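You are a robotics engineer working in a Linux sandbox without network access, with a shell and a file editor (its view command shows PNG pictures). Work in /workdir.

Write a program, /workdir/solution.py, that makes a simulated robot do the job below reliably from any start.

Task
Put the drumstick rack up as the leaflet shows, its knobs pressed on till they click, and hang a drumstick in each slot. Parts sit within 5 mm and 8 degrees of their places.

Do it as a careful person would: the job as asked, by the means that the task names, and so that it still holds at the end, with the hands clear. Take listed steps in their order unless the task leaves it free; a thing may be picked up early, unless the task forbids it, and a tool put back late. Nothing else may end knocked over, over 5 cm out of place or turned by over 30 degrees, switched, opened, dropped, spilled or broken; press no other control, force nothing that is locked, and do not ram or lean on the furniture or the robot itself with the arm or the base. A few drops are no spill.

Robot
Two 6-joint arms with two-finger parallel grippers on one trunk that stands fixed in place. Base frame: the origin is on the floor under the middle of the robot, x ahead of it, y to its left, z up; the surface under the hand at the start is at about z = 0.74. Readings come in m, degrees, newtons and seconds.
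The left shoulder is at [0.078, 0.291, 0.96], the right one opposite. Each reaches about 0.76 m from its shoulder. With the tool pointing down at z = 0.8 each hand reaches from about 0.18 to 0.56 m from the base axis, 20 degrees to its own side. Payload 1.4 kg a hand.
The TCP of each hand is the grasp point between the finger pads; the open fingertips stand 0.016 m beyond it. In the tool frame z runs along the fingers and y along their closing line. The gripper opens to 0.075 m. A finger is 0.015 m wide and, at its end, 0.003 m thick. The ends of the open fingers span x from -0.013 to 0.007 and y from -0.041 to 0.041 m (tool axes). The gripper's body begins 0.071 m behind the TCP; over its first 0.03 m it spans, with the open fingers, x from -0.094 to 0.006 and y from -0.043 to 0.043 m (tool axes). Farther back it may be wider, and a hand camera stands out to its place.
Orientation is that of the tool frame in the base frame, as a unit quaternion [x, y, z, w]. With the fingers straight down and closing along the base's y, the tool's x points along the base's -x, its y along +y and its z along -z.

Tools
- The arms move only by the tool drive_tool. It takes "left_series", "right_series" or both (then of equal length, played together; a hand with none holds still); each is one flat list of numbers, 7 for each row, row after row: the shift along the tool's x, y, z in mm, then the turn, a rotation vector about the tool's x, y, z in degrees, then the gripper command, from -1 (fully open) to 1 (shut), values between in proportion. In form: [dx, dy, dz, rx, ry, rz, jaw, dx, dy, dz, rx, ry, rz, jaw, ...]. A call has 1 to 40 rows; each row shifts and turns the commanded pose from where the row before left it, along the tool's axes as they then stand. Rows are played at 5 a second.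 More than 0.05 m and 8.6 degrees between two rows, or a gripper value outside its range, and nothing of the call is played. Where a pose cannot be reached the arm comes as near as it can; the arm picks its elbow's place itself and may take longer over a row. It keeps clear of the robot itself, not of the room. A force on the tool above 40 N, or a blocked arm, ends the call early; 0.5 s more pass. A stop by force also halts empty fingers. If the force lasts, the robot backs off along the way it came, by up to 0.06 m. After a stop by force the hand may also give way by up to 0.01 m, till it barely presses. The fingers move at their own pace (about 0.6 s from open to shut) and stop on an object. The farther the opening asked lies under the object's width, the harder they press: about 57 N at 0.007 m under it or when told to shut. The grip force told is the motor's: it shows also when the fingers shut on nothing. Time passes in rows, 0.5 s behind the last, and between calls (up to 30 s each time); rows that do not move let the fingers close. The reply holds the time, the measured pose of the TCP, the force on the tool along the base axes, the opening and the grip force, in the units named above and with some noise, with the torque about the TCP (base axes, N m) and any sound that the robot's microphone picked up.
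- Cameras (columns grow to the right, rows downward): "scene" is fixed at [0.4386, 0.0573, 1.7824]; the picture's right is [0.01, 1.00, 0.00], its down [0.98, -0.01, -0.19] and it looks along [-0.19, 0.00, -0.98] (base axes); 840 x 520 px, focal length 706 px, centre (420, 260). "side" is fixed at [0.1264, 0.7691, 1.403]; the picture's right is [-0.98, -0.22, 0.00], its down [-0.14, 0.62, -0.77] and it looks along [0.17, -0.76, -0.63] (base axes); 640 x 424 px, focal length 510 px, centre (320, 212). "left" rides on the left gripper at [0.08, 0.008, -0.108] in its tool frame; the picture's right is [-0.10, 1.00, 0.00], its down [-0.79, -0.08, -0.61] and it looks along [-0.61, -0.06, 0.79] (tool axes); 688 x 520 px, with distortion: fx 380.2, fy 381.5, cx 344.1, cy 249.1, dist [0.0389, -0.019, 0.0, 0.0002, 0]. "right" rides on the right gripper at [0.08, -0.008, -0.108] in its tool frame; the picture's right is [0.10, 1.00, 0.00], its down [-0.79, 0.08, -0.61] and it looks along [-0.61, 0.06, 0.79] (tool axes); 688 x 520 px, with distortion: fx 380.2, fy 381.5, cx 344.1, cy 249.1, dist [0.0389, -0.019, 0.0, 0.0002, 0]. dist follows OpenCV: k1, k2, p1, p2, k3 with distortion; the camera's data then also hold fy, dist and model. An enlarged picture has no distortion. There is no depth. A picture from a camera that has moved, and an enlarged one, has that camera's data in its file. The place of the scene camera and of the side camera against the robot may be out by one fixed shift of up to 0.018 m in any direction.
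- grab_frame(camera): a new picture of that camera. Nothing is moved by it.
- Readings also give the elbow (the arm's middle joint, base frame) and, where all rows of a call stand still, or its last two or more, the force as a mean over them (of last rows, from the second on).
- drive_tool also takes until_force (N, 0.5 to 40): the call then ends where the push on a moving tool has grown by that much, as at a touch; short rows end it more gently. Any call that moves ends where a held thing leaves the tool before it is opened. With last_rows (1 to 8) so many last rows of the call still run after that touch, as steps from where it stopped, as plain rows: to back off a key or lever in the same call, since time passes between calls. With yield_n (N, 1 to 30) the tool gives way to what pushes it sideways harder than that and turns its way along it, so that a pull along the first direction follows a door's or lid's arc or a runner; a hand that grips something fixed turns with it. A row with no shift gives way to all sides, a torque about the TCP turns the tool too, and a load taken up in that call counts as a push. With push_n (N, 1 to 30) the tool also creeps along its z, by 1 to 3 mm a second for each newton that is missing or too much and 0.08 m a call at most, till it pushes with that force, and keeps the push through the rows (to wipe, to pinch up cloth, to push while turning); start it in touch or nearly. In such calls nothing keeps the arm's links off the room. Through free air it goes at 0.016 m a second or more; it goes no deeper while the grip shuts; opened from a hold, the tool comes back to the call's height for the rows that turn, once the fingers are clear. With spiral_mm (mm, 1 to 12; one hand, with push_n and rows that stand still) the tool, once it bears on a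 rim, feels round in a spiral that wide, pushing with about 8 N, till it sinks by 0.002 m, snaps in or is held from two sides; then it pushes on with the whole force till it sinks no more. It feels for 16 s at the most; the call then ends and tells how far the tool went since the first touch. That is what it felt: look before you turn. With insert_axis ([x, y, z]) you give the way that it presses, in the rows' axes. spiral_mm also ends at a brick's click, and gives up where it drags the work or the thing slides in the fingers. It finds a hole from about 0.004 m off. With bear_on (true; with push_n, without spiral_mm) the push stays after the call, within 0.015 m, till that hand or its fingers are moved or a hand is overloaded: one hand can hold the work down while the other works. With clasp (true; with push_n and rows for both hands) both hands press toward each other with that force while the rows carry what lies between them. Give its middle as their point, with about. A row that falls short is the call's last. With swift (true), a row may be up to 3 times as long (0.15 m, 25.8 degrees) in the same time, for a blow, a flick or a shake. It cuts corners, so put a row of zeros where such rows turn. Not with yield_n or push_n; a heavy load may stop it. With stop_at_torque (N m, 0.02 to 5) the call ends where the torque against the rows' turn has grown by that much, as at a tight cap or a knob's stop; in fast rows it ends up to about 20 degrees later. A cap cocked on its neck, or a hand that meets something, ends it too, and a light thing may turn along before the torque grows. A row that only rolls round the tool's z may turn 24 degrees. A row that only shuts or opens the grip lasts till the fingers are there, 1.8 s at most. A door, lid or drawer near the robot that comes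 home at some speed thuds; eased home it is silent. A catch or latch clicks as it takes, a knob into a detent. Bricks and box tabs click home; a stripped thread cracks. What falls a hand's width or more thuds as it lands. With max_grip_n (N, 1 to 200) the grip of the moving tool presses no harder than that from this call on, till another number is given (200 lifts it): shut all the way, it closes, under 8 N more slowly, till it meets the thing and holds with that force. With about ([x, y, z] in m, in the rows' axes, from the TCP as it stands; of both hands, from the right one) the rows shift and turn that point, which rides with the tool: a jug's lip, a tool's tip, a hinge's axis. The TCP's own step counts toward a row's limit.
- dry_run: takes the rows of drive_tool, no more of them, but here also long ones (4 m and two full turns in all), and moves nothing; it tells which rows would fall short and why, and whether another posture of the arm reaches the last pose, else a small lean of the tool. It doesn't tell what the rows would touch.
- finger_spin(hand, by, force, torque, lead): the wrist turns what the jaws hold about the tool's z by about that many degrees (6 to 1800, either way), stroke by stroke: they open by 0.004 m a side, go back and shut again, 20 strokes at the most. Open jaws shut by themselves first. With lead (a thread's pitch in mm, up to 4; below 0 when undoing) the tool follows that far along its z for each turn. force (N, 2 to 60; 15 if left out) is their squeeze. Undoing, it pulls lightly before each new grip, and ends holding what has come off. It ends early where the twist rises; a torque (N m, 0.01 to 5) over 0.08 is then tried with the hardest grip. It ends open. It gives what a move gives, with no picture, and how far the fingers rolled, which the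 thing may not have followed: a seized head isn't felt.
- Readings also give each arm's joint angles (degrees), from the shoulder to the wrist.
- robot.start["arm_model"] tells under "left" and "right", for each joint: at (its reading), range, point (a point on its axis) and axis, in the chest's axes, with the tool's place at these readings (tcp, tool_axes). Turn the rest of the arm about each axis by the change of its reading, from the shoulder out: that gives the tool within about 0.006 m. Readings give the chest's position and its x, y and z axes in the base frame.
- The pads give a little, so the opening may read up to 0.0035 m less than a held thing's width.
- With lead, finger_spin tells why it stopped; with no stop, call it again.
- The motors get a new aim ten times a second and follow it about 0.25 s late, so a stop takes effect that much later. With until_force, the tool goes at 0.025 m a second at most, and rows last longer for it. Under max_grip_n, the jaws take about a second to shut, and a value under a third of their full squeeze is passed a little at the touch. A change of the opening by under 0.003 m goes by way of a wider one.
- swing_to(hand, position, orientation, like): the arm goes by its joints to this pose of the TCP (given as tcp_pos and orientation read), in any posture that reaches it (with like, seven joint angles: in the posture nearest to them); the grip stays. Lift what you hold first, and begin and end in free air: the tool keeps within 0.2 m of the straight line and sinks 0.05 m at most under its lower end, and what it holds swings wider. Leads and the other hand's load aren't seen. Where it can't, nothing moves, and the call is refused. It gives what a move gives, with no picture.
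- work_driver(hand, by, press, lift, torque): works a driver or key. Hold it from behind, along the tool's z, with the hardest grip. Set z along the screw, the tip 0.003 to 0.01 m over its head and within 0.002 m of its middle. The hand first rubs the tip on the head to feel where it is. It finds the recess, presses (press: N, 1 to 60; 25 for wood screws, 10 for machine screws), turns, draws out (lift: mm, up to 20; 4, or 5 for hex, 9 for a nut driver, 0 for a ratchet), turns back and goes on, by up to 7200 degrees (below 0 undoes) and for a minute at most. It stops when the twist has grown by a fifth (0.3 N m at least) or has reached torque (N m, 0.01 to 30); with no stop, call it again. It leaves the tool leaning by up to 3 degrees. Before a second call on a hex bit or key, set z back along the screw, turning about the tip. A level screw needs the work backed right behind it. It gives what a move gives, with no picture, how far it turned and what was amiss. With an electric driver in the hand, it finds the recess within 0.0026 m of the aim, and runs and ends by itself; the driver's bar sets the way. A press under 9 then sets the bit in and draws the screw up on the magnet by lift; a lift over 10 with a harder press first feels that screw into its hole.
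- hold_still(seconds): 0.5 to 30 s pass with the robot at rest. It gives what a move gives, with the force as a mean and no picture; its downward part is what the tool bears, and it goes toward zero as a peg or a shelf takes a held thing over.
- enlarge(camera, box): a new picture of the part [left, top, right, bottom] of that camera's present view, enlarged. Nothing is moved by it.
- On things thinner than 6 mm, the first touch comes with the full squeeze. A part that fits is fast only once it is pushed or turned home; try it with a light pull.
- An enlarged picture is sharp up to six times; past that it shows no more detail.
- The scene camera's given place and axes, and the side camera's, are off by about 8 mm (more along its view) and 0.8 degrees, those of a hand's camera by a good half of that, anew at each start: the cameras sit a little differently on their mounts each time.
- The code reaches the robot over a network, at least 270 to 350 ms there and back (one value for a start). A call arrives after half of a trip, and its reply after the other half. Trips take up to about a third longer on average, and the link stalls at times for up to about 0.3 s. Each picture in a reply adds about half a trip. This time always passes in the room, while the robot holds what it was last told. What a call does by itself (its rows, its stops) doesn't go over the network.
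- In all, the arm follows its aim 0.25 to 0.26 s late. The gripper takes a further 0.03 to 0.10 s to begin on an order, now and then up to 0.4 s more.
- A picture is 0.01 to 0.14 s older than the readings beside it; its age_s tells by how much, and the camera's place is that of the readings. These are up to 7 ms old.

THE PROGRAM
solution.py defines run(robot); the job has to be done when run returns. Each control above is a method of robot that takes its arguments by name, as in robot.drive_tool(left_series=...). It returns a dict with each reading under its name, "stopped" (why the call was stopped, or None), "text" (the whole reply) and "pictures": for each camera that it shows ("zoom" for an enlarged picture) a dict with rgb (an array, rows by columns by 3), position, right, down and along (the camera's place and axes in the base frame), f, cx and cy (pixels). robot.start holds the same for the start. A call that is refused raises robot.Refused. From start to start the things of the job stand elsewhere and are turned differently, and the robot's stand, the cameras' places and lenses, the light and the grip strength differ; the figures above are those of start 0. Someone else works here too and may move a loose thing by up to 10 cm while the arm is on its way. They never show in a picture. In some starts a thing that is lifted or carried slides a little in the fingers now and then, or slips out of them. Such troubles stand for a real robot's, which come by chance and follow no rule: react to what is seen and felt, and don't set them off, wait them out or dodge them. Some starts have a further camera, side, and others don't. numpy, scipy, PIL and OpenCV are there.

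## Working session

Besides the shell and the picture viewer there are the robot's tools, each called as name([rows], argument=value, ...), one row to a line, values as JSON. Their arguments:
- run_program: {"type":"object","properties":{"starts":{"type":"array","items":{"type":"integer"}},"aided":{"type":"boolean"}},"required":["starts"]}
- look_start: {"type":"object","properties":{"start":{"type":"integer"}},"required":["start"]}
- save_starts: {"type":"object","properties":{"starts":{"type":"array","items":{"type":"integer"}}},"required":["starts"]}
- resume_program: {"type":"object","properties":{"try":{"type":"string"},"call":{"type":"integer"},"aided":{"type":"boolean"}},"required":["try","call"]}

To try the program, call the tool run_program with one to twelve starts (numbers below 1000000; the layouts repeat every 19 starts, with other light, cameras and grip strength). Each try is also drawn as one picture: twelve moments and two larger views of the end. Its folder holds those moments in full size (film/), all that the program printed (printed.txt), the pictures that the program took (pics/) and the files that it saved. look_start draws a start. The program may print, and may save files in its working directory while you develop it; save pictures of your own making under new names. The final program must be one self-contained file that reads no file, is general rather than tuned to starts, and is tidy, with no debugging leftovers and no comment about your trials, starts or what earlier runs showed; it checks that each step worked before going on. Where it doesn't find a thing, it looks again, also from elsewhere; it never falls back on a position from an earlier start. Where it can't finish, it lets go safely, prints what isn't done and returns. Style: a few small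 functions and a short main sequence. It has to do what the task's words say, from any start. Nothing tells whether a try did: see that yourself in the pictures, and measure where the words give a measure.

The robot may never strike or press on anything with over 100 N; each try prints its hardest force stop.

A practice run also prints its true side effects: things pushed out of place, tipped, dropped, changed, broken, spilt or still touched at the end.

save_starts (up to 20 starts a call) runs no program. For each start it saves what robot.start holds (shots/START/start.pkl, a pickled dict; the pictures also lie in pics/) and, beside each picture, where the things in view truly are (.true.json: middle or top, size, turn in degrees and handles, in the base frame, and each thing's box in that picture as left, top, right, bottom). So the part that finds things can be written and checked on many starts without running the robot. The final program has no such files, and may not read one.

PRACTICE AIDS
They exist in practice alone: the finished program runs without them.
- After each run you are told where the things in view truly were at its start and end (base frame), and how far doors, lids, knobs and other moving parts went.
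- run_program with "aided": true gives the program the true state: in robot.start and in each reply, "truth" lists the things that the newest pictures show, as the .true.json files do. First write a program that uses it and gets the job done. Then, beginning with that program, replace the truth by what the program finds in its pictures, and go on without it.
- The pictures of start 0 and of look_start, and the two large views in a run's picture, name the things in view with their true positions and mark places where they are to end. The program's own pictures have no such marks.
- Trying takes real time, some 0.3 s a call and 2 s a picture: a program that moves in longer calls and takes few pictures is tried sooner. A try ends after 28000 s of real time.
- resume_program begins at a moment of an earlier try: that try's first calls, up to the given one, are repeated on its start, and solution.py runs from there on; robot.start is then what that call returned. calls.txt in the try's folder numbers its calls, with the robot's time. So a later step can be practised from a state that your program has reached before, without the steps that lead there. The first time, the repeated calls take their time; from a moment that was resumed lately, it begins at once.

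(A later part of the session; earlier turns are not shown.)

run_program(starts=[0,1,2,6,12,16], aided=true)

```text
start 0: the program ran to its end; ended at 401 s after 111 calls; force stops 0; side effects: drum post0 on the floor; picture: runs/012_start0/film.png
truly, at the start (base frame, m): rack post middle [0.42, -0.211, 0.77], turned -90.0 degrees; rack post middle [0.42, -0.276, 0.77], turned -90.0 degrees; slotted bar middle [0.275, 0.02, 0.766], turned -90.0 degrees; chicken drumstick middle [0.273, 0.349, 0.775], turned 3.0 degrees; chicken drumstick middle [0.324, 0.311, 0.775], turned 176.0 degrees; chicken drumstick middle [0.372, 0.349, 0.775], turned 2.0 degrees; chicken drumstick middle [0.415, 0.311, 0.775], turned -175.0 degrees; chicken drumstick middle [0.468, 0.349, 0.775], turned -2.0 degrees; post knob middle [0.333, -0.11, 0.764], turned 165.0 degrees; post knob middle [0.254, -0.278, 0.764], turned -41.0 degrees; long yellow board middle [0.37, 0.04, 0.755], turned -90.0 degrees; drip pan middle [0.42, 0.02, 0.771], turned -90.0 degrees; steel chicken tray middle [0.37, 0.33, 0.761], turned -90.0 degrees; drumstick rack leaflet middle [0.624, 0.029, 0.873], turned -91.0 degrees
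truly, at the end (base frame, m): rack post middle [0.09, -0.989, 0.006], turned 155.0 degrees; rack post middle [0.42, 0.17, 0.838], turned 6.0 degrees; slotted bar middle [0.275, 0.02, 0.766], turned -90.0 degrees; chicken drumstick middle [0.273, 0.349, 0.775], turned 3.0 degrees; chicken drumstick middle [0.324, 0.311, 0.775], turned 176.0 degrees; chicken drumstick middle [0.372, 0.349, 0.775], turned 2.0 degrees; chicken drumstick middle [0.415, 0.311, 0.775], turned -175.0 degrees; chicken drumstick middle [0.468, 0.349, 0.775], turned -2.0 degrees; post knob middle [0.333, -0.11, 0.764], turned 165.0 degrees; post knob middle [0.254, -0.278, 0.764], turned -41.0 degrees; steel chicken tray middle [0.37, 0.33, 0.761], turned -90.0 degrees
Setback: the post is not where it should be
Setback: the post is not where it should be
Setback: the post is not where it should be
Setback: the post cannot be brought to its place in this grip
Not done: the post -150 mm along the rack
Not done: the bar +0 mm along the rack
Not done: the knob +150 mm along the rack
Not done: the knob -150 mm along the rack
Not done: the drumstick -106 mm along the rack
Not done: the drumstick -53 mm along the rack
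Not done: the drumstick +0 mm along the rack
Not done: the drumstick +53 mm along the rack
Not done: the drumstick +106 mm along the rack

start 1: the program ran to its end; ended at 484 s after 149 calls; force stops 0; side effects: none; picture: runs/012_start1/film.png
truly, at the start (base frame, m): rack post middle [0.37, -0.16, 0.77], turned -90.0 degrees; rack post middle [0.37, -0.225, 0.77], turned -90.0 degrees; slotted bar middle [0.225, 0.07, 0.766], turned -90.0 degrees; chicken drumstick middle [0.223, 0.399, 0.775], turned 3.0 degrees; chicken drumstick middle [0.274, 0.361, 0.775], turned 176.0 degrees; chicken drumstick middle [0.322, 0.399, 0.775], turned 2.0 degrees; chicken drumstick middle [0.364, 0.361, 0.775], turned -175.0 degrees; chicken drumstick middle [0.418, 0.399, 0.775], turned -2.0 degrees; post knob middle [0.245, -0.303, 0.764], turned -76.0 degrees; post knob middle [0.18, -0.207, 0.764], turned -122.0 degrees; long yellow board middle [0.32, 0.09, 0.755], turned -90.0 degrees; drip pan middle [0.37, 0.07, 0.771], turned -90.0 degrees; steel chicken tray middle [0.32, 0.38, 0.761], turned -90.0 degrees; drumstick rack leaflet middle [0.57, 0.09, 0.873], turned -90.0 degrees
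truly, at the end (base frame, m): rack post middle [0.37, 0.22, 0.838], turned -7.0 degrees; rack post middle [0.369, -0.08, 0.838], turned -76.0 degrees; slotted bar middle [0.23, 0.068, 0.766], turned -94.0 degrees; chicken drumstick middle [0.223, 0.399, 0.775], turned 3.0 degrees; chicken drumstick middle [0.274, 0.361, 0.775], turned 176.0 degrees; chicken drumstick middle [0.322, 0.399, 0.775], turned 2.0 degrees; chicken drumstick middle [0.364, 0.361, 0.775], turned -175.0 degrees; chicken drumstick middle [0.418, 0.399, 0.775], turned -2.0 degrees; post knob middle [0.245, -0.303, 0.764], turned -76.0 degrees; post knob middle [0.18, -0.207, 0.764], turned -122.0 degrees; steel chicken tray middle [0.32, 0.38, 0.761], turned -90.0 degrees; long yellow board middle [0.32, 0.09, 0.755], turned -90.0 degrees
Setback: the post is not where it should be
Setback: no clear way for the arm
Setback: something is in the hand's way
Setback: something is in the hand's way
Setback: something is in the hand's way
Not done: the bar +0 mm along the rack
Not done: the knob +150 mm along the rack
Not done: the knob -150 mm along the rack
Not done: the drumstick -106 mm along the rack
Not done: the drumstick -53 mm along the rack
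Not done: the drumstick +0 mm along the rack
Not done: the drumstick +53 mm along the rack
Not done: the drumstick +106 mm along the rack

start 2: the program ran to its end; ended at 950 s after 379 calls; force stops 0; side effects: none; picture: runs/012_start2/film.png
truly, at the start (base frame, m): rack post middle [0.42, -0.11, 0.77], turned -90.0 degrees; rack post middle [0.42, -0.175, 0.77], turned -90.0 degrees; slotted bar middle [0.275, 0.12, 0.766], turned -90.0 degrees; chicken drumstick middle [0.273, 0.449, 0.775], turned 3.0 degrees; chicken drumstick middle [0.324, 0.411, 0.775], turned 176.0 degrees; chicken drumstick middle [0.372, 0.449, 0.775], turned 2.0 degrees; chicken drumstick middle [0.414, 0.411, 0.775], turned -175.0 degrees; chicken drumstick middle [0.468, 0.449, 0.775], turned -2.0 degrees; post knob middle [0.239, -0.223, 0.764], turned -97.0 degrees; post knob middle [0.224, -0.123, 0.764], turned -103.0 degrees; steel chicken tray middle [0.37, 0.43, 0.761], turned -90.0 degrees; long yellow board middle [0.37, 0.14, 0.755], turned -90.0 degrees; drip pan middle [0.42, 0.12, 0.771], turned -90.0 degrees; drumstick rack leaflet middle [0.62, 0.14, 0.873], turned -90.0 degrees
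truly, at the end (base frame, m): rack post middle [0.42, -0.03, 0.838], turned -2.0 degrees; rack post middle [0.42, 0.27, 0.838], turned 1.0 degrees; slotted bar middle [0.42, 0.12, 0.902], turned -90.0 degrees; chicken drumstick middle [0.421, 0.067, 0.859], turned 92.0 degrees; chicken drumstick middle [0.422, 0.014, 0.859], turned 91.0 degrees; chicken drumstick middle [0.421, 0.119, 0.859], turned 90.0 degrees; chicken drumstick middle [0.42, 0.172, 0.859], turned 92.0 degrees; chicken drumstick middle [0.253, 0.447, 0.776], turned -129.0 degrees; post knob middle [0.42, -0.03, 0.917], turned 125.0 degrees; post knob middle [0.42, 0.27, 0.917], turned -42.0 degrees; steel chicken tray middle [0.37, 0.43, 0.761], turned -90.0 degrees; long yellow board middle [0.37, 0.14, 0.755], turned -90.0 degrees; drip pan middle [0.42, 0.12, 0.771], turned -90.0 degrees
Setback: the drumstick cannot be brought to its place in this grip
Setback: the drumstick cannot be brought to its place in this grip
Setback: the drumstick cannot be brought to its place in this grip
Setback: the drumstick cannot be brought to its place in this grip
Not done: the drumstick +106 mm along the rack

start 6: the program ran to its end; ended at 453 s after 119 calls; force stops 0; side effects: drum post0 on the floor; drum post1 on the floor; picture: runs/012_start6/film.png
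truly, at the start (base frame, m): rack post middle [0.37, -0.16, 0.77], turned -90.0 degrees; rack post middle [0.37, -0.225, 0.77], turned -90.0 degrees; slotted bar middle [0.225, 0.07, 0.766], turned -90.0 degrees; chicken drumstick middle [0.223, 0.399, 0.775], turned 3.0 degrees; chicken drumstick middle [0.274, 0.361, 0.775], turned 176.0 degrees; chicken drumstick middle [0.322, 0.399, 0.775], turned 2.0 degrees; chicken drumstick middle [0.364, 0.361, 0.775], turned -175.0 degrees; chicken drumstick middle [0.418, 0.399, 0.775], turned -2.0 degrees; post knob middle [0.43, -0.291, 0.764], turned 46.0 degrees; post knob middle [0.371, -0.306, 0.764], turned -175.0 degrees; drip pan middle [0.37, 0.07, 0.771], turned -90.0 degrees; long yellow board middle [0.32, 0.09, 0.755], turned -90.0 degrees; steel chicken tray middle [0.32, 0.38, 0.761], turned -90.0 degrees; drumstick rack leaflet middle [0.57, 0.09, 0.873], turned -90.0 degrees
truly, at the end (base frame, m): rack post middle [0.439, -0.414, 0.006], turned 82.0 degrees; rack post middle [0.385, -0.482, 0.006], turned -134.0 degrees; slotted bar middle [0.225, 0.07, 0.766], turned -90.0 degrees; chicken drumstick middle [0.223, 0.399, 0.775], turned 3.0 degrees; chicken drumstick middle [0.274, 0.361, 0.775], turned 176.0 degrees; chicken drumstick middle [0.322, 0.399, 0.775], turned 2.0 degrees; chicken drumstick middle [0.364, 0.361, 0.775], turned -175.0 degrees; chicken drumstick middle [0.418, 0.399, 0.775], turned -2.0 degrees; post knob middle [0.43, -0.291, 0.764], turned 46.0 degrees; post knob middle [0.371, -0.306, 0.764], turned -175.0 degrees; steel chicken tray middle [0.32, 0.38, 0.761], turned -90.0 degrees; long yellow board middle [0.32, 0.09, 0.755], turned -90.0 degrees
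Setback: the post is not where it should be
Setback: something is in the hand's way
Setback: the post is not where it should be
Setback: the post is not where it should be
Not done: the post +150 mm along the rack
Not done: the post -150 mm along the rack
Not done: the bar +0 mm along the rack
Not done: the knob +150 mm along the rack
Not done: the knob -150 mm along the rack
Not done: the drumstick -106 mm along the rack
Not done: the drumstick -53 mm along the rack
Not done: the drumstick +0 mm along the rack
Not done: the drumstick +53 mm along the rack
Not done: the drumstick +106 mm along the rack

start 12: the program ran to its end; ended at 1192 s after 241 calls; force stops 1, the hardest at 49 N; side effects: none; picture: runs/012_start12/film.png
truly, at the start (base frame, m): rack post middle [0.42, -0.16, 0.77], turned -90.0 degrees; rack post middle [0.42, -0.225, 0.77], turned -90.0 degrees; slotted bar middle [0.275, 0.07, 0.766], turned -90.0 degrees; chicken drumstick middle [0.273, 0.399, 0.775], turned 3.0 degrees; chicken drumstick middle [0.324, 0.361, 0.775], turned 176.0 degrees; chicken drumstick middle [0.372, 0.399, 0.775], turned 2.0 degrees; chicken drumstick middle [0.414, 0.361, 0.775], turned -175.0 degrees; chicken drumstick middle [0.468, 0.399, 0.775], turned -2.0 degrees; post knob middle [0.314, -0.324, 0.764], turned -20.0 degrees; post knob middle [0.449, -0.259, 0.764], turned 4.0 degrees; long yellow board middle [0.37, 0.09, 0.755], turned -90.0 degrees; drip pan middle [0.42, 0.07, 0.771], turned -90.0 degrees; steel chicken tray middle [0.37, 0.38, 0.761], turned -90.0 degrees; drumstick rack leaflet middle [0.629, 0.055, 0.873], turned -89.0 degrees
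truly, at the end (base frame, m): rack post middle [0.422, 0.226, 0.838], turned 42.0 degrees; rack post middle [0.495, -0.062, 0.838], turned -20.0 degrees; slotted bar middle [0.486, 0.098, 0.853], turned -63.0 degrees; chicken drumstick middle [0.273, 0.399, 0.775], turned 3.0 degrees; chicken drumstick middle [0.324, 0.361, 0.775], turned 176.0 degrees; chicken drumstick middle [0.372, 0.4, 0.775], turned 2.0 degrees; chicken drumstick middle [0.415, 0.361, 0.775], turned -175.0 degrees; chicken drumstick middle [0.468, 0.4, 0.775], turned -2.0 degrees; post knob middle [0.423, 0.221, 0.92], turned 44.0 degrees; post knob middle [0.449, -0.259, 0.764], turned 4.0 degrees; steel chicken tray middle [0.37, 0.381, 0.761], turned -90.0 degrees
Setback: the post is not where it should be
Setback: the post is not where it should be
Setback: stopped in row 13 (right hand): the force on the tool passed its limit at 49 N (the readings are from after the stop); the commanded pose is now the measured one
Setback: no post can be reached
Setback: no post can be reached
Setback: no post can be reached
Not done: the post +150 mm along the rack
Not done: the bar +0 mm along the rack
Not done: the knob +150 mm along the rack
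Not done: the knob -150 mm along the rack
Not done: the drumstick -106 mm along the rack
Not done: the drumstick -53 mm along the rack
Not done: the drumstick +0 mm along the rack
Not done: the drumstick +53 mm along the rack
Not done: the drumstick +106 mm along the rack

start 16: the program ran to its end; ended at 548 s after 132 calls; force stops 0; side effects: none; picture: runs/012_start16/film.png
truly, at the start (base frame, m): rack post middle [0.42, -0.11, 0.77], turned -90.0 degrees; rack post middle [0.42, -0.175, 0.77], turned -90.0 degrees; slotted bar middle [0.275, 0.12, 0.766], turned -90.0 degrees; chicken drumstick middle [0.273, 0.449, 0.775], turned 3.0 degrees; chicken drumstick middle [0.324, 0.411, 0.775], turned 176.0 degrees; chicken drumstick middle [0.372, 0.449, 0.775], turned 2.0 degrees; chicken drumstick middle [0.414, 0.411, 0.775], turned -175.0 degrees; chicken drumstick middle [0.468, 0.449, 0.775], turned -2.0 degrees; post knob middle [0.389, -0.279, 0.764], turned -48.0 degrees; post knob middle [0.265, -0.193, 0.764], turned -80.0 degrees; long yellow board middle [0.37, 0.14, 0.755], turned -90.0 degrees; drip pan middle [0.42, 0.12, 0.771], turned -90.0 degrees; steel chicken tray middle [0.37, 0.43, 0.761], turned -90.0 degrees; drumstick rack leaflet middle [0.62, 0.14, 0.873], turned -90.0 degrees
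truly, at the end (base frame, m): rack post middle [0.413, -0.172, 0.76], turned 180.0 degrees; rack post middle [0.42, 0.27, 0.838], turned -2.0 degrees; slotted bar middle [0.275, 0.12, 0.766], turned -90.0 degrees; chicken drumstick middle [0.273, 0.449, 0.775], turned 3.0 degrees; chicken drumstick middle [0.324, 0.411, 0.775], turned 176.0 degrees; chicken drumstick middle [0.372, 0.449, 0.775], turned 2.0 degrees; chicken drumstick middle [0.414, 0.411, 0.775], turned -175.0 degrees; chicken drumstick middle [0.468, 0.449, 0.775], turned -2.0 degrees; post knob middle [0.389, -0.279, 0.764], turned -48.0 degrees; post knob middle [0.265, -0.193, 0.764], turned -80.0 degrees; steel chicken tray middle [0.37, 0.43, 0.761], turned -90.0 degrees; long yellow board middle [0.37, 0.14, 0.755], turned -90.0 degrees; drip pan middle [0.42, 0.12, 0.771], turned -90.0 degrees
Setback: the post slipped out of the fingers
Setback: the fingers missed the post
Setback: no post can be reached
Setback: no post can be reached
Not done: the post -150 mm along the rack
Not done: the bar +0 mm along the rack
Not done: the knob +150 mm along the rack
Not done: the knob -150 mm along the rack
Not done: the drumstick -106 mm along the rack
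Not done: the drumstick -53 mm along the rack
Not done: the drumstick +0 mm along the rack
Not done: the drumstick +53 mm along the rack
Not done: the drumstick +106 mm along the rack
```

```bash
cd /workdir; ls; ls runs | tail -30; wc -l src/*.py dev/*.py; cat src/10_geom.py src/20_shapes.py
```

```text
__pycache__
build.sh
dev
pics
runs
shots
solution.py
src
start0
tmp
003_start5
004_start0
005_start10
005_start5
006_start3
006_start5
007_start0
007_start14
007_start16
007_start2
007_start5
007_start8
008_start0
008_start16
009_start1
009_start12
009_start16
009_start4
010_start0
010_start4
011_start0
011_start12
011_start2
011_start4
012_start0
012_start1
012_start12
012_start16
012_start2
012_start6
  131 src/10_geom.py
  148 src/20_shapes.py
  299 src/30_vision.py
   86 src/40_arm.py
  252 src/50_cell.py
  226 src/60_find.py
  204 src/70_handle.py
  192 src/80_build.py
   12 dev/ideal.py
   33 dev/kin.py
   51 dev/load.py
   89 dev/mock.py
   10 dev/off.py
   99 dev/rec.py
   36 dev/replay.py
   49 dev/shapefit.py
    9 dev/sub.py
   25 dev/why.py
 1951 total
"""Put up the drumstick rack: posts, slotted bar, knobs, then a drumstick in each slot.

The arms' readings are only roughly true, so every step is guided by the cameras: outline
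models of the parts are fitted to the edges in the pictures, and each fit also refines a model
of the arms' errors. Lengths are in mm and angles in degrees; a twist is [shift, turn].
"""
import collections
import contextlib
import copy
import functools
import itertools

import cv2
import numpy as np
from scipy.spatial import cKDTree
from scipy.spatial.transform import Rotation

X, Y, Z = np.eye(3)
inv, norm = np.linalg.inv, np.linalg.norm


# ---------------------------------------------------------------- geometry

def unit(v):
    return v / (norm(v, axis=-1, keepdims=True) + 1e-12)


def shift(v):
    pose = np.eye(4)
    pose[:3, 3] = v
    return pose


def turn(v):
    pose = np.eye(4)
    pose[:3, :3] = cv2.Rodrigues(np.radians(np.array(v, float)))[0]
    return pose


def frame(origin, z, y):
    """The pose at origin with this z axis, its y axis as near to y as can be."""
    pose, x = shift(origin), unit(np.cross(y, z))
    pose[:3, :3] = np.c_[x, np.cross(unit(z), x), unit(z)]
    return pose


def apply(pose, points):
    return np.asarray(points) @ pose[:3, :3].T + pose[:3, 3]


def nudged(pose, twist):
    """The pose shifted, and turned about its own origin, along the base axes."""
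    out = turn(twist[3:]) @ pose
    out[:3, 3] = pose[:3, 3] + twist[:3]
    return out


def twist_between(start, end):
    spin = Rotation.from_matrix(end[:3, :3] @ start[:3, :3].T).as_rotvec(degrees=True)
    return np.r_[end[:3, 3] - start[:3, 3], spin]


def angle(a, b):
    return np.degrees(np.arccos(np.clip(unit(a) @ unit(b), -1, 1)))


def heading(v):
    return np.degrees(np.arctan2(v[1], v[0]))


def twist_slopes(axes, origin):
    """Shifts along the axes and turns about them at origin, as twists about the base's origin."""
    return np.block([[axes, np.radians(np.cross(origin, axes.T).T)], [0 * axes, axes]])


def tool_pose(position, yaw=0, pitch=0, roll=0):
    """Fingers straight down, then raised by pitch toward the heading yaw."""
    return shift(position) @ turn(Z * yaw) @ turn(Y * (180 - pitch)) @ turn(Z * roll)


# ---------------------------------------------------------------- kinematics

SIDE = {"left": -1, "right": 1}
JOINT_LOW = np.array([-148, -88, 22, -88, 15, -118])
JOINT_HIGH = np.array([173, 118, 175, 88, 165, 118])
LINK_MASSES = (0, 1.3, 1.0, 0.5, 0.4, 0.7)
LINK_CENTRES = ((0, 0, 0), (0, 0, 130), (120, 0, 55), (60, 0, 30), (0, 0, 0), (75, 0, 0))


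def link_poses(hand, q):
    """Turret, upper arm, forearm, wrist, hand, flange and tool."""
    s = SIDE[hand]
    steps = [shift([60, -300 * s, 960]) @ turn(Z * s * q[0]), shift(X * 20) @ turn(Y * q[1]),
             shift(Z * 264) @ turn(Y * (q[2] - 90)), shift([245, 0, 60]) @ turn(Y * q[3]),
             shift(X * 74) @ turn(Z * s * (90 - q[4])), turn(X * s * q[5]),
             shift([166.3, 0, -44]) @ turn(Y * 90)]
    return list(itertools.accumulate(steps, np.matmul))


def joints_for(hand, tool):
    """Joint angles for a tool pose; beyond the arm's reach they leave the joints' range."""
    s = SIDE[hand]
    wrist = apply(tool, [-44, 0, -166.3]) - [60, -300 * s, 960]
    local = turn(-Z * heading(wrist)) @ tool
    dip, swing = np.arctan2(-local[2, 2], local[0, 2]), np.arcsin(np.clip(local[1, 2], -1, 1))
    rest = turn(-Z * np.degrees(swing)) @ turn(-Y * np.degrees(dip)) @ local
    out, up = norm(wrist[:2]) - 20 - 74 * np.cos(dip), wrist[2] + 74 * np.sin(dip)
    upper, fore, crank = 264, np.hypot(245, 60), np.arctan2(60, 245)
    bend = np.arccos(np.clip((out ** 2 + up ** 2 - upper ** 2 - fore ** 2) / (2 * upper * fore), -1, 1))
    lean = np.arctan2(out, up) - np.arctan2(fore * np.sin(bend), upper + fore * np.cos(bend))
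    q = [lean, bend + crank, dip - lean - bend - crank + np.pi / 2, np.pi / 2 - s * swing,
         s * np.arctan2(rest[2, 1], rest[1, 1])]
    return np.r_[s * heading(wrist), np.degrees(q)]


def joint_room(q):
    return min((q - JOINT_LOW).min(), (JOINT_HIGH - q).min())


def joint_axes(hand, links):
    s = SIDE[hand]
    return np.array([link[:3, :3] @ axis for link, axis in zip(links, (s * Z, Y, Y, Y, -s * Z, s * X))])


def gravity_torques(hand, q):
    links = link_poses(hand, q)[:6]
    centres = np.array([apply(link, centre) for link, centre in zip(links, LINK_CENTRES)])
    levers = centres - np.array(links)[:, None, :3, 3]
    return -9.81e-3 * np.triu(np.cross(joint_axes(hand, links)[:, None], levers)[..., 2]) @ LINK_MASSES


# ---------------------------------------------------------------- shapes

class Solid:
    """A closed surface over a stack of counter-clockwise rings; slack is its outline's doubt."""

    def __init__(self, rings, colour, slack=0.3, hides=True):
        self.a = np.array(rings, float)
        self.b = np.roll(self.a, -1, axis=1)
        self.colour, self.slack, self.hides = colour, slack, hides
        self.quads = np.stack([self.a[:-1], self.b[:-1], self.b[1:], self.a[1:]], axis=2)
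        self.normals = np.cross(self.b[1:] - self.a[:-1], self.a[1:] - self.b[:-1])

    def cloud(self):
        """Points on the surface, for judging clearances; sparse on the robot's bulky parts."""
        gap = 3.5 if self.colour else 16
        rings = np.vstack([np.linspace(a, b, int(np.abs(b - a).max() / gap) + 2) for a, b in itertools.pairwise(self.a)])
        lines = [*zip(rings.reshape(-1, 3), np.roll(rings, 1, axis=1).reshape(-1, 3))]
        if self.hides:
            lines += [(corner, cap.mean(0)) for cap in self.a[[0, -1]] for corner in cap]
        points = np.vstack([np.linspace(a, b, int(norm(b - a) / gap) + 2) for a, b in lines])
        return points[np.unique((points / gap).round(), axis=0, return_index=True)[1]]

    def facing(self, eye):
        """Which faces an eye sees: the lower cap, each band of quads, the upper cap."""
        sides = ((eye - self.a[:-1]) * self.normals).sum(-1) > 0
        return np.vstack([eye[2] < self.a[0, :, 2], sides, eye[2] > self.a[-1, :, 2]]).astype(int)

    def outline(self, eye):
        """The silhouette's segments, running counter-clockwise as the eye sees them."""
        front = self.facing(eye)
        sense = np.r_[np.diff(front, axis=0).ravel(), (np.roll(front, 1, axis=1) - front)[1:-1].ravel()]
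        segments = np.stack([np.vstack([*self.a, *self.a[:-1]]), np.vstack([*self.b, *self.a[1:]])], axis=1)
        return np.concatenate([segments[sense > 0], segments[sense < 0, ::-1]])


def refined(rows, step=14):
    """The rows of a profile with more put between, at most step apart in the first column."""
    rows = np.array(rows, float)
    parts = [np.linspace(a, b, int((b[0] - a[0]) // step) + 1, endpoint=False) for a, b in zip(rows, rows[1:])]
    return np.vstack(parts + [rows[-1:]])


def lathe(profile, colour, centre=(0, 0), sides=28, **options):
    """A turned solid from rows (z, radius) or (z, radius along x, radius along y)."""
    t = np.linspace(0, 2 * np.pi, sides, endpoint=False)
    return Solid([np.c_[centre[0] + row[1] * np.cos(t), centre[1] + row[-1] * np.sin(t), row[0] + 0 * t]
                  for row in refined(profile)], colour, **options)


def prism(corners, low, high, colour, **options):
    return Solid([[(x, y, z) for x, y in corners] for z in (low, high)], colour, **options)


def block(rows, colour=None, **options):
    """A solid from rectangular sections (z, x from, x to, y from, y to)."""
    return Solid([[(a, c, z), (b, c, z), (b, d, z), (a, d, z)] for z, a, b, c, d in refined(rows)],
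                 colour, **options)


def rounded_rectangle(half_x, half_y, radius):
    corners = enumerate([(1, 1), (-1, 1), (-1, -1), (1, -1)])
    return [(sx * (half_x - radius) + radius * np.cos(t), sy * (half_y - radius) + radius * np.sin(t))
            for k, (sx, sy) in corners for t in np.linspace(k, k + 1, 5) * np.pi / 2]


BOARD_TOP = 754
POST_Y = (150, -150)
SLOT_Y = (-106, -53, 0, 53, 106)
SOCKET_FLOOR, SOCKET_TOP = 4, 34
POST_SHOULDER, POST_LENGTH = 140, 160
BAR_THICK, KNOB_HEIGHT = 9, 20


def bar_corners():
    notch = [(-23.8, 13), (-16.7, 8.95), (9, 8.95), (9, -8.95), (-16.7, -8.95), (-23.8, -13)]
    slots = [(x, y + slot) for slot in SLOT_Y[::-1] for x, y in notch]
    return [(-23.8, -167.7), (23.8, -167.7), (23.8, 167.7), (-23.8, 167.7)] + slots


# The board's origin is on its top, a drumstick's in its knuckle, other parts' on their underside.
SHAPES = {
    "board": [prism(rounded_rectangle(149.6, 439.4, 1), -14, -1.8, "yellow", slack=1.0, hides=False)],
    "tray": [prism(rounded_rectangle(140.2, 115.2, 14.5), 12.7, 12.8, "steel", slack=1.5, hides=False)],
    "pan": [prism(rounded_rectangle(60, 172.2, 12), 14.9, 15, "steel", slack=1.0, hides=False)]
    + [lathe([(3.6, 11.7), (SOCKET_TOP, 11.7)], "steel", (0, y)) for y in POST_Y]
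    + [lathe([(32.5, 6.2), (32.6, 6.2)], "bore", (0, y), slack=0.6, hides=False) for y in POST_Y],
    "post": [lathe([(0, 5), (1, 6), (POST_SHOULDER, 6), (POST_SHOULDER, 4), (157.5, 4), (POST_LENGTH, 2.5)],
                   "steel")],
    "bar": [prism(bar_corners(), 0, BAR_THICK, "red")],
    "knob": [lathe([(0, 11), (16, 11), (KNOB_HEIGHT, 7)], "black")],
    "drumstick": [lathe([(-116.7, 3.3, 4), (-115.5, 7.9, 9.5), (-112.5, 12, 14.5), (-107.5, 15, 18),
                         (-94.5, 18.4, 22.2), (-80.5, 19, 22.8), (-59, 15.8, 19), (-36, 8.8, 10.5),
                         (-24.5, 5.7, 6.8), (-18.5, 5.3, 6.3), (-8, 5.5, 6.5), (-6.5, 7.5, 7.5), (-4, 12, 12),
                         (4, 11.8, 11.8), (7.5, 9.3, 9.3), (9, 7, 7), (9.5, 5, 5)], "skin", slack=0.5)],
    "post holder": [block([(z - 3, 0, 16, -11, 11), (z + 3, 0, 16, -11, 11)], "yellow") for z in (15, 125)],
    "bar holder": [block([(-8, -31, 31, y - 4, y + 4), (6, -31, 31, y - 4, y + 4)], "yellow") for y in (-80, 80)],
    "pedestal": [prism([(-80, -433), (162.5, -433), (162.5, 433), (-80, 433)], 795, 857, "black", slack=2, hides=False)]
    + [block([(795, -80, 162, y, y + 144), (857, -80, 162, y, y + 144)]) for y in range(-432, 432, 144)],
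    "upper arm": [block([(-35, -36, 36, -45, 45), (300, -36, 36, -45, 45)])],
    "forearm": [block([(25, a, a + 70, -42, 42), (95, a, a + 70, -42, 42)]) for a in range(0, 280, 70)],
    "wrist": [block([(-32, -32, 40, -38, 38), (30, -32, 106, -38, 38), (92, 0, 106, -32, 32)])],
    "palm": [block([(-87, -94, 7, -43, 43), (-63, -94, 7, -43, 43)]),
             lathe([(-200, 31), (-87, 31)], None, (-44, 0), sides=10),
             block([(-124, -15, 75, -15, 15), (-114, -15, 75, -15, 15)]),
             block([(-133, 73, 103, -21, 21), (-103, 73, 103, -21, 21)])],
}
FINGER = [(-64, -93, 7.5, 2.5, 23.6), (-54.2, -93, 7.5, 2.5, 24), (-44, -66.5, 7.3, 2.5, 20.15),
          (-31, -48.5, 7.1, 2.4, 14.9), (-11.6, -30.5, 6.9, 0.9, 7.05), (15, -7, 6.5, 0, 2.6), (16, -4, 4.7, 0, 1.6)]


class Body:
    """Something placed relative to a parent: a part, a piece of the robot or a camera."""

    def __init__(self, kind, state=np.eye(4), parent=None):
        self.kind, self.state, self.parent, self.solids = kind, state, parent, SHAPES.get(kind, [])

    @property
    def pose(self):
        return self.parent.pose @ self.state if self.parent else self.state

    def step(self, start, twist):
        self.state = nudged(start, twist)

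    def slopes(self):
        return twist_slopes(self.parent.pose[:3, :3] if self.parent else np.eye(3), self.point())

    def point(self, x=0, y=0, z=0):
        return apply(self.pose, [x, y, z])

    @property
    def axis(self):
        return self.pose[:3, 2]

    def middle(self):
        return self.cloud().mean(0)

    def cloud(self):
        return apply(self.pose, np.vstack([solid.cloud for solid in self.solids]))


@functools.cache
def gripper_solids(opening):
    half = opening / 2
    return [block([(z, a, b, half + c, half + d) for z, a, b, c, d in FINGER], "black"),
            block([(z, a, b, -half - d, -half - c) for z, a, b, c, d in FINGER], "black"), *SHAPES["palm"]]
```

```bash
cd /workdir; cat src/30_vision.py src/40_arm.py
```

```text
# ---------------------------------------------------------------- pictures

def ramp(value, low, high):
    return np.clip((value - low) / (high - low), 0, 1)


def likeness(rgb, colour):
    """From 0 to 1, how much these pixels look like the named material."""
    r, g, b = np.moveaxis(rgb, -1, 0)
    total = r + g + b + 15
    red, yellow = (r - g) / total, (g - b) / total
    if colour == "yellow":
        return ramp(yellow, 0.12, 0.19) * ramp(red, 0.25, 0.18)
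    if colour == "red":
        return ramp(red - yellow, 0.10, 0.20)
    if colour == "skin":
        return ramp(red + yellow, 0.06, 0.10) * ramp(yellow, 0.19, 0.15) * ramp(red - yellow, 0.25, 0.18) * ramp(total, 110, 170)
    if colour == "black":
        return ramp(total, 330, 240) * ramp(np.abs(r - b), 45, 25)
    return ramp(yellow, 0.24, 0.14) * ramp(red, 0.14, 0.08)


def sample(image, pixels):
    """Interpolated values at an array of pixel places."""
    places = np.float32(pixels).reshape(len(pixels), -1, 2)
    values = cv2.remap(image, places, None, cv2.INTER_LINEAR, borderMode=cv2.BORDER_REPLICATE)
    return values.reshape(pixels.shape[:-1] + image.shape[2:])


def told_pose(picture):
    return frame(np.array(picture["position"]) * 1000, np.array(picture["along"]), np.array(picture["down"]))


class View:
    """An undistorted picture with its camera and the depths that are expected in it."""

    def __init__(self, picture, camera):
        self.camera, self.f = camera, picture["f"]
        self.centre = np.array([picture["cx"], picture["cy"]]) - 0.5
        rgb = np.ascontiguousarray(picture["rgb"])
        self.size = np.array(rgb.shape[1::-1])
        if "dist" in picture:
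            lens, ideal = (np.array([[self.f, 0, self.centre[0]], [0, fy, self.centre[1]], [0, 0, 1]])
                           for fy in (picture["fy"], self.f))
            maps = cv2.initUndistortRectifyMap(lens, np.array(picture["dist"], float), None, ideal,
                                               rgb.shape[1::-1], cv2.CV_32FC1)
            rgb = cv2.remap(rgb, *maps, cv2.INTER_CUBIC, borderMode=cv2.BORDER_REPLICATE)
        self.rgb = cv2.GaussianBlur(np.float32(rgb), (0, 0), 0.7)
        self.depths = self.backdrop = np.full(rgb.shape[:2], 1e5, np.float32)

    def project(self, points):
        local = apply(inv(self.camera.pose), points)
        return self.centre + self.f * local[..., :2] / np.maximum(local[..., 2:], 1), local[..., 2]

    def rays(self, pixels):
        flat = (np.asarray(pixels) - self.centre) / self.f
        return np.concatenate([flat, np.ones_like(flat[..., :1])], -1) @ self.camera.pose[:3, :3].T

    def on_plane(self, pixels, height):
        eye, rays = self.camera.point(), self.rays(pixels)
        return eye + rays * (height - eye[2]) / np.minimum(rays[..., 2:], -1e-3)

    def holds(self, pixels, border=5):
        return ((pixels > border) & (pixels < self.size - 1 - border)).all(-1)

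    def shade(self, bodies):
        """Draws a rough depth picture of the bodies, from far to near."""
        faces = []
        for body in bodies:
            eye = apply(inv(body.pose), self.camera.point())
            for solid in (s for s in body.solids if s.hides):
                front = solid.facing(eye) > 0
                for group in (solid.quads[front[1:-1]], solid.a[[0, -1]][front[[0, -1], 0]]):
                    pixels, depth = self.project(apply(body.pose, group))
                    ahead = (depth > 25).all(1) & ((pixels.max(1) > 0) & (pixels.min(1) < self.size)).all(1)
                    faces += zip(depth[ahead].mean(1), np.int32(pixels[ahead].round()))
        image = np.full_like(self.backdrop, 1e5)
        for depth, corners in sorted(faces, key=lambda face: -face[0]):
            cv2.fillPoly(image, [corners], float(depth))
        self.depths = np.minimum(image, self.backdrop)

    def frozen(self, screens):
        """A copy that keeps the camera, and what stands in its way, as they are now."""
        view = copy.copy(self)
        view.shade(screens)
        view.backdrop, view.camera = cv2.erode(view.depths, np.ones((7, 7))), Body("camera", self.camera.pose)
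        return view

    def contour(self, body, solid, step=5):
        """A solid's visible silhouette: points in space and in the picture, outward normals, depths."""
        ends = apply(body.pose, solid.outline(apply(inv(body.pose), self.camera.point())))
        far = np.maximum(norm(ends - self.camera.point(), axis=2).mean(1), 50)
        across = norm(np.cross(ends[:, 1] - ends[:, 0], unit(ends.mean(1) - self.camera.point())), axis=1)
        run = np.r_[0, np.cumsum(across * self.f / far + 1e-6)]
        step = max(step, run[-1] / 600)
        place = np.interp(np.arange(step / 2, run[-1], step), run, np.arange(len(run)))
        start, end = ends[place.astype(int)].transpose(1, 0, 2)
        points = start + (end - start) * (place % 1)[:, None]
        pixels, depth = self.project(points)
        normals = unit(self.project(points + 0.1 * unit(end - start))[0] - pixels)[:, ::-1] * [-1, 1]
        column, row = np.int32(np.clip(pixels + 3 * normals + 0.5, 0, self.size - 1)).T
        keep = self.holds(pixels) & (depth > 25) & (self.depths[row, column] > depth - 8)
        return points[keep], pixels[keep], normals[keep], depth[keep]

    def nearest_edges(self, pixels, normals, colour, reach):
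        """How far along each normal the best edge of that material lies, and how clear it is."""
        steps = np.arange(-int(2 * reach) - 4, int(2 * reach) + 5)
        line = pixels[:, None] + steps[:, None] * normals[:, None]
        sideways = 1.5 * normals[:, None, ::-1] * [1, -1]
        profile = sum(sample(self.rgb, line + k * sideways) for k in (-1, 0, 1)) / 3
        change = (profile[:, 2:] - profile[:, :-2])[:, 1:-1]
        grey = change.mean(-1)
        strength = np.sqrt(grey ** 2 + 2 * ((change - grey[..., None]) ** 2).sum(-1))
        like = likeness(profile, colour)
        clear = strength / (strength + 20) * like[:, :-4] * (1 - 0.6 * like[:, 4:]) * (strength > 4)
        if colour in ("black", "bore"):
            clear *= grey > 0
        before, here, after = strength[:, :-2], strength[:, 1:-1], strength[:, 2:]
        clear, steps = clear[:, 1:-1] * (here >= before) * (here > after), steps[3:-3]
        best = np.arange(len(pixels)), np.argmax(clear * np.exp(-0.5 * (steps / reach) ** 2), axis=1)
        fine = 0.5 * (after - before)[best] / np.maximum((2 * here - before - after)[best], 1e-3)
        return steps[best[1]] + np.clip(fine, -0.5, 0.5), clear[best]


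def match_outline(view, body, doubt):
    """Compares a body's visible outline with the edges, as far out as its twist's doubt says.

    Gives the information on that twist, the pull on it, and which outline points lie on edges.
    """
    information, pull, hits = np.zeros((6, 6)), np.zeros(6), []
    for solid in (s for s in body.solids if s.colour):
        points, pixels, normals, depth = view.contour(body, solid)
        if not len(points):
            continue
        local = np.c_[normals * view.f, -((pixels - view.centre) * normals).sum(1)] / depth[:, None]
        gradients = local @ view.camera.pose[:3, :3].T
        rows = np.c_[gradients, np.radians(np.cross(points, gradients))]
        reach = np.sqrt(np.clip((rows @ doubt * rows).sum(1).mean(), 1.5 ** 2, 30 ** 2))
        offsets, clear = view.nearest_edges(pixels, normals, solid.colour, reach)
        sigma = np.hypot(0.5, solid.slack * view.f / depth)
        found = (clear > 0.08) & (np.abs(offsets) < 2 * reach - 2.4 + 1.5 * sigma)
        trust = clear * ramp(found.mean(), 0.1, 0.5) / (1 + offsets ** 2 / (sigma ** 2 + reach ** 2 / 3)) ** 2
        weights = trust / sigma ** 2 / (1 + trust.sum() / 12)
        information += rows.T @ (rows * weights[:, None])
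        pull += rows.T @ (weights * offsets)
        hits.extend(found)
    return information, pull, hits


class Belief:
    """A joint Gaussian estimate of the states of some bodies, refined by pictures."""

    def __init__(self):
        self.part, self.covariance, self.play, self.hits = {}, np.zeros((0, 0)), np.zeros(0), {}

    def track(self, body, doubt, play=0):
        """Begins anew with a body: doubt is its spread now, play its shift between two looks."""
        if body not in self.part:
            self.part[body] = slice(len(self.play), len(self.play) + len(doubt))
            self.covariance, self.play = (np.pad(a, (0, len(doubt))) for a in (self.covariance, self.play))
        self.play[self.part[body]] = play
        self.fade(self.part[body], 0, doubt)

    def fade(self, part, keep, doubt):
        """Keeps a share of what is known of a part of the state; the rest reverts to the doubt."""
        self.covariance[part] *= keep
        self.covariance[:, part] *= keep
        self.covariance[part, part] += (1 - keep ** 2) * np.diag(np.square(doubt))

    def slopes(self, body):
        rows = self.slopes(body.parent) if body.parent else np.zeros((6, len(self.play)))
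        if body in self.part:
            rows[:, self.part[body]] = body.slopes()
        return rows

    def update(self, measure, rounds):
        """An iterated Kalman update; each round says how much of the doubt and the play to search.

        Play that the measures do not call for is taken out again.
        """
        starts = {body: body.state for body in self.part}
        moved, slack, strain = np.zeros((3, len(self.play)))
        for doubt, play in rounds:
            information, pull = measure(doubt ** 2 * self.covariance + np.diag(play * self.play) ** 2)
            for _ in range(2):
                slack = (slack * strain / 2) ** 2 * (doubt < 0.4) + ((play + 0.03) * self.play) ** 2
                prior = self.covariance + np.diag(slack)
                gain = inv(np.eye(len(moved)) + information @ prior)
                strain = gain @ (pull + information @ moved)
            moved = prior @ strain
            for body, part in self.part.items():
                body.step(starts[body], moved[part])
        self.covariance = (prior @ gain + gain.T @ prior) / 2

    def fit(self, views, bodies):
        """Moves all that is tracked till the bodies' outlines match the views' edges."""
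        def measure(doubt):
            slopes = {body: self.slopes(body) for body in bodies + [view.camera for view in views]}
            information, pull = np.zeros_like(doubt), np.zeros(len(doubt))
            for view, body in itertools.product(views, bodies):
                relative = slopes[body] - slopes[view.camera]
                known, drawn, self.hits[view, body] = match_outline(view, body, relative @ doubt @ relative.T)
                information, pull = information + relative.T @ known @ relative, pull + relative.T @ drawn
            return information, pull

        self.hits = {}
        self.update(measure, ((1.3, 0), (0.8, 0), (0.5, 0), (0.3, 1), (0.15, 0.7), (0.07, 0.35), (0, 0), (0, 0)))

    def match(self, *bodies, benefit=0):
        """The share of the bodies' outline on edges in the last fit; benefit if little of it showed."""
        hits = [hit for (_, seen), found in self.hits.items() if seen in bodies for hit in found]
        return float((sum(hits) + 6 * benefit) / (len(hits) + 6))

    def between(self, body, other, point):
        """The slopes and the covariance of a body's twist about a point, relative to another body."""
        slopes = inv(twist_slopes(np.eye(3), point)) @ (self.slopes(body) - self.slopes(other))
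        return slopes, slopes @ self.covariance @ slopes.T

    def aim(self, view, bodies):
        """Brings a poorly known camera near enough for a fit; tells whether that was needed."""
        slopes, doubt = self.between(view.camera, bodies[0], view.camera.point())
        if np.trace(doubt[3:, 3:]) < 0.8:
            return False
        twist, weighted = search_camera(view, bodies, doubt), slopes.T / np.square([8, 8, 8, 1.5, 1.5, 1.5])
        self.update(lambda _: (weighted @ slopes, weighted @ twist), [(0, 0)])
        return True


def search_camera(view, bodies, doubt):
    """The camera's twist with which the colours beside the bodies' outlines suit best."""
    random, mean = np.random.default_rng(0), np.zeros(6)
    for gap in (14, 11, 8, 6, 4, 3):
        twists = random.multivariate_normal(mean, doubt, 1500, check_valid="ignore")
        axes = Rotation.from_rotvec(twists[:, 3:], degrees=True).as_matrix() @ view.camera.pose[:3, :3]
        score = np.zeros(len(twists))
        for body in bodies:
            colour = body.solids[0].colour
            points, _, normals, _ = view.contour(body, body.solids[0], 12)
            if len(points):
                like = -likeness(view.rgb, "yellow") if colour == "steel" else likeness(view.rgb, colour)
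                like = cv2.GaussianBlur(like, (0, 0), 0.6 * gap)
                local = (points - view.camera.point() - twists[:, None, :3]) @ axes
                pixels = view.centre + view.f * local[..., :2] / local[..., 2:]
                score += (sample(like, pixels - gap * normals) - sample(like, pixels + gap * normals)).sum(1)
        best = twists[np.argsort(score)[-40:]]
        mean, doubt = best[-10:].mean(0), 1.2 * np.cov(best.T) + 0.05 * doubt
    return mean


def edge_field(image):
    """Edge directions as doubled angles, weighted by a saturating edge strength."""
    dx, dy = (cv2.Sobel(image, cv2.CV_32F, k, 1 - k).reshape(*image.shape[:2], -1) for k in (1, 0))
    power = (dx * dx + dy * dy).mean(-1, keepdims=True)
    return np.dstack([(dx * dx - dy * dy).mean(-1), (2 * dx * dy).mean(-1)]) / (power + 30 ** 2)


def stencil(body, scale):
    """What edge_field and the colour map show around a body seen from above, as a kernel."""
    half = int(norm(body.cloud()[:, :2], axis=1).max() / scale) + 6
    mask = np.zeros((8 * half + 4,) * 2, np.uint8)
    for faces in (body.solids[0].quads.reshape(-1, 4, 3), body.solids[0].a[:1]):
        for face in np.int32(4 * (apply(body.pose, faces)[..., :2] / scale + half) + 2):
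            cv2.fillPoly(mask, [face], 255)
    mask = cv2.GaussianBlur(cv2.resize(np.float32(mask), None, fx=0.25, fy=0.25, interpolation=cv2.INTER_AREA),
                            (0, 0), 0.6)
    edges = edge_field(mask / 15)
    inside = mask / 255
    around = cv2.dilate(inside, np.ones((7, 7))) - inside
    return np.dstack([edges / norm(edges, axis=2).sum(), 0.5 * inside / inside.sum() - 0.25 * around / around.sum()])


def plan_view(view, grid, colour):
    """Edges and the material's likeness on a level grid of points, and where these are in view."""
    pixels, depth = view.project(grid)
    seen = view.holds(pixels) & (depth > 30) & (sample(cv2.erode(view.depths, np.ones((5, 5))), pixels) > depth + 10)
    blur = 0.4 * norm(grid[0, 1] - grid[0, 0]) * view.f / max(np.median(depth), 200)
    flat = sample(cv2.GaussianBlur(view.rgb, (0, 0), blur), pixels)
    return np.dstack([edge_field(flat), likeness(flat, colour) - 0.4, seen]) * seen[..., None]


def spot(views, kind, rest, yaws, area, taken):
    """Likely poses, best first, of a thing that rests as given, in the area and off taken points."""
    scale, middle = np.clip(np.ptp(Body(kind).cloud()) / 80, 2.5, 6), Z * Body(kind, rest).middle()
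    xs, ys = (np.arange(low, high, scale) for low, high in zip(*area))
    grid = np.dstack([*np.meshgrid(xs, ys), np.zeros((len(ys), len(xs)))]) + middle
    free = taken.query(grid[..., :2], distance_upper_bound=7)[0] > 7
    total = sum(plan_view(view, grid, SHAPES[kind][0].colour) for view in views)
    field = np.float32(total[..., :3] / (total[..., 3:] + 0.2) * free[..., None])
    best, best_yaw = np.full(free.shape, -1, np.float32), np.zeros(free.shape)
    for yaw in yaws:
        kernel = stencil(Body(kind, turn(Z * yaw) @ rest), scale)
        score = sum(cv2.filter2D(field[..., k], -1, kernel[..., k], borderType=cv2.BORDER_CONSTANT) for k in range(3))
        best_yaw[score > best] = yaw
        best = np.maximum(best, score)
    peaks = map(tuple, np.argwhere((best == cv2.dilate(best, np.ones((int(18 / scale) * 2 + 1,) * 2))) & (best > 0.25)))
    return [shift(grid[peak] - middle) @ turn(Z * best_yaw[peak]) @ rest
            for peak in sorted(peaks, key=lambda peak: -best[peak])]


# ---------------------------------------------------------------- arms

class Setback(Exception):
    """A step did not go as planned."""


# An arm's errors: joint offsets, joint give per N m, base twist, tool twist, joint backlash.
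BACKLASH = [0.06, 0.06, 0.06, 0.15, 0.15, 0.15]
ARM_DOUBT = ([0.8, 0.8, 0.8, 3, 3, 3] + [0, 0.08, 0.12, 0.4, 0.6, 0] + [9, 4, 4, 0.4, 0.6, 0.3]
             + [0.6, 0.6, 0.6, 0.3, 0.3, 0.3] + BACKLASH)
ARM_USUAL = np.r_[np.zeros(6), 0, 0.05, 0.1, 0.5, 0.8, 0, np.zeros(18)]
FULL_OPENING = 75


class Arm(Body):
    """As a body an arm is its gripper; its state is the errors between readings and truth."""

    def __init__(self, hand, start):
        super().__init__("gripper", ARM_USUAL)
        self.hand, self.jaw, self.load, self.grasp, self.trail = hand, FULL_OPENING, None, None, []
        self.links = [Body(kind) for kind in ("upper arm", "forearm", "wrist")]
        self.read(start)
        self.told_mount = inv(self.reading) @ told_pose(start["pictures"][hand])
        self.camera, self.grip = Body(hand, self.told_mount, self), Body("grip", parent=self)

    def read(self, reply):
        reading = shift(np.array(reply[self.hand + "_tcp_pos"]) * 1000)
        reading[:3, :3] = Rotation.from_quat(reply[self.hand + "_orientation"]).as_matrix()
        self.opening = reply[self.hand + "_opening"] * 1000
        self.force = np.array(reply.get(self.hand + "_mean force", reply[self.hand + "_wrist_force"]))
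        self.solids = gripper_solids(round(self.opening))
        self.stand(reading)

    def stand(self, reading):
        self.reading, self.q = reading, joints_for(self.hand, reading)
        self.step(self.state, 0)

    def step(self, start, change):
        self.state = start + change
        shoulder = shift([60, -300 * SIDE[self.hand], 920])
        self.base, self.tip = nudged(shoulder, self.state[12:18]) @ inv(shoulder), nudged(np.eye(4), self.state[18:24])
        self.chain = self.true_links(self.q)
        for link, pose in zip(self.links, self.chain[1:]):
            link.state = pose

    @property
    def pose(self):
        return self.chain[-1]

    def joint_errors(self, q):
        return self.state[:6] + self.state[6:12] * gravity_torques(self.hand, q) + self.state[24:]

    def true_links(self, q):
        *links, tool = (self.base @ link for link in link_poses(self.hand, q + self.joint_errors(q)))
        return links + [tool @ self.tip]

    def joints(self, tool):
        """The joint readings at which the tool truly has this pose; None if out of reach."""
        true = joints_for(self.hand, inv(self.base) @ tool @ inv(self.tip))
        if joint_room(true - self.state[:6]) < -3:
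            return None
        q = true - self.joint_errors(true - self.state[:6])
        return q if joint_room(q) > 0 else None

    def looking(self, target, distance, yaw, pitch, roll=0, aside=0):
        """The tool's pose with the target in the part of the picture that the fingers leave free."""
        return tool_pose(target, yaw, pitch, roll) @ shift(distance * unit(np.r_[0.4, aside, -1]) - self.camera.state[:3, 3])

    def slopes(self):
        axes = joint_axes(self.hand, self.chain)
        joints = np.c_[np.radians(np.cross(np.array(self.chain)[:6, :3, 3], axes)), axes].T
        return np.c_[joints, joints * gravity_torques(self.hand, self.q),
                     twist_slopes(np.eye(3), self.chain[0][:3, 3] - 40 * Z),
                     twist_slopes(self.pose[:3, :3], self.point()), joints]

    def rows(self, readings, pace):
        """Rows of drive_tool that lead through these readings; pace 1 is the fastest."""
        rows = []
        for start, end in itertools.pairwise([self.reading, *readings]):
            twist = twist_between(start, end)
            count = int(max(norm(twist[:3]) / 45, norm(twist[3:]) / 8) / pace) + 1
            poses = [nudged(start, twist * k / count) for k in range(count + 1)]
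            rows += [twist_between(np.eye(4), inv(a) @ b) for a, b in itertools.pairwise(poses)]
        return rows
```

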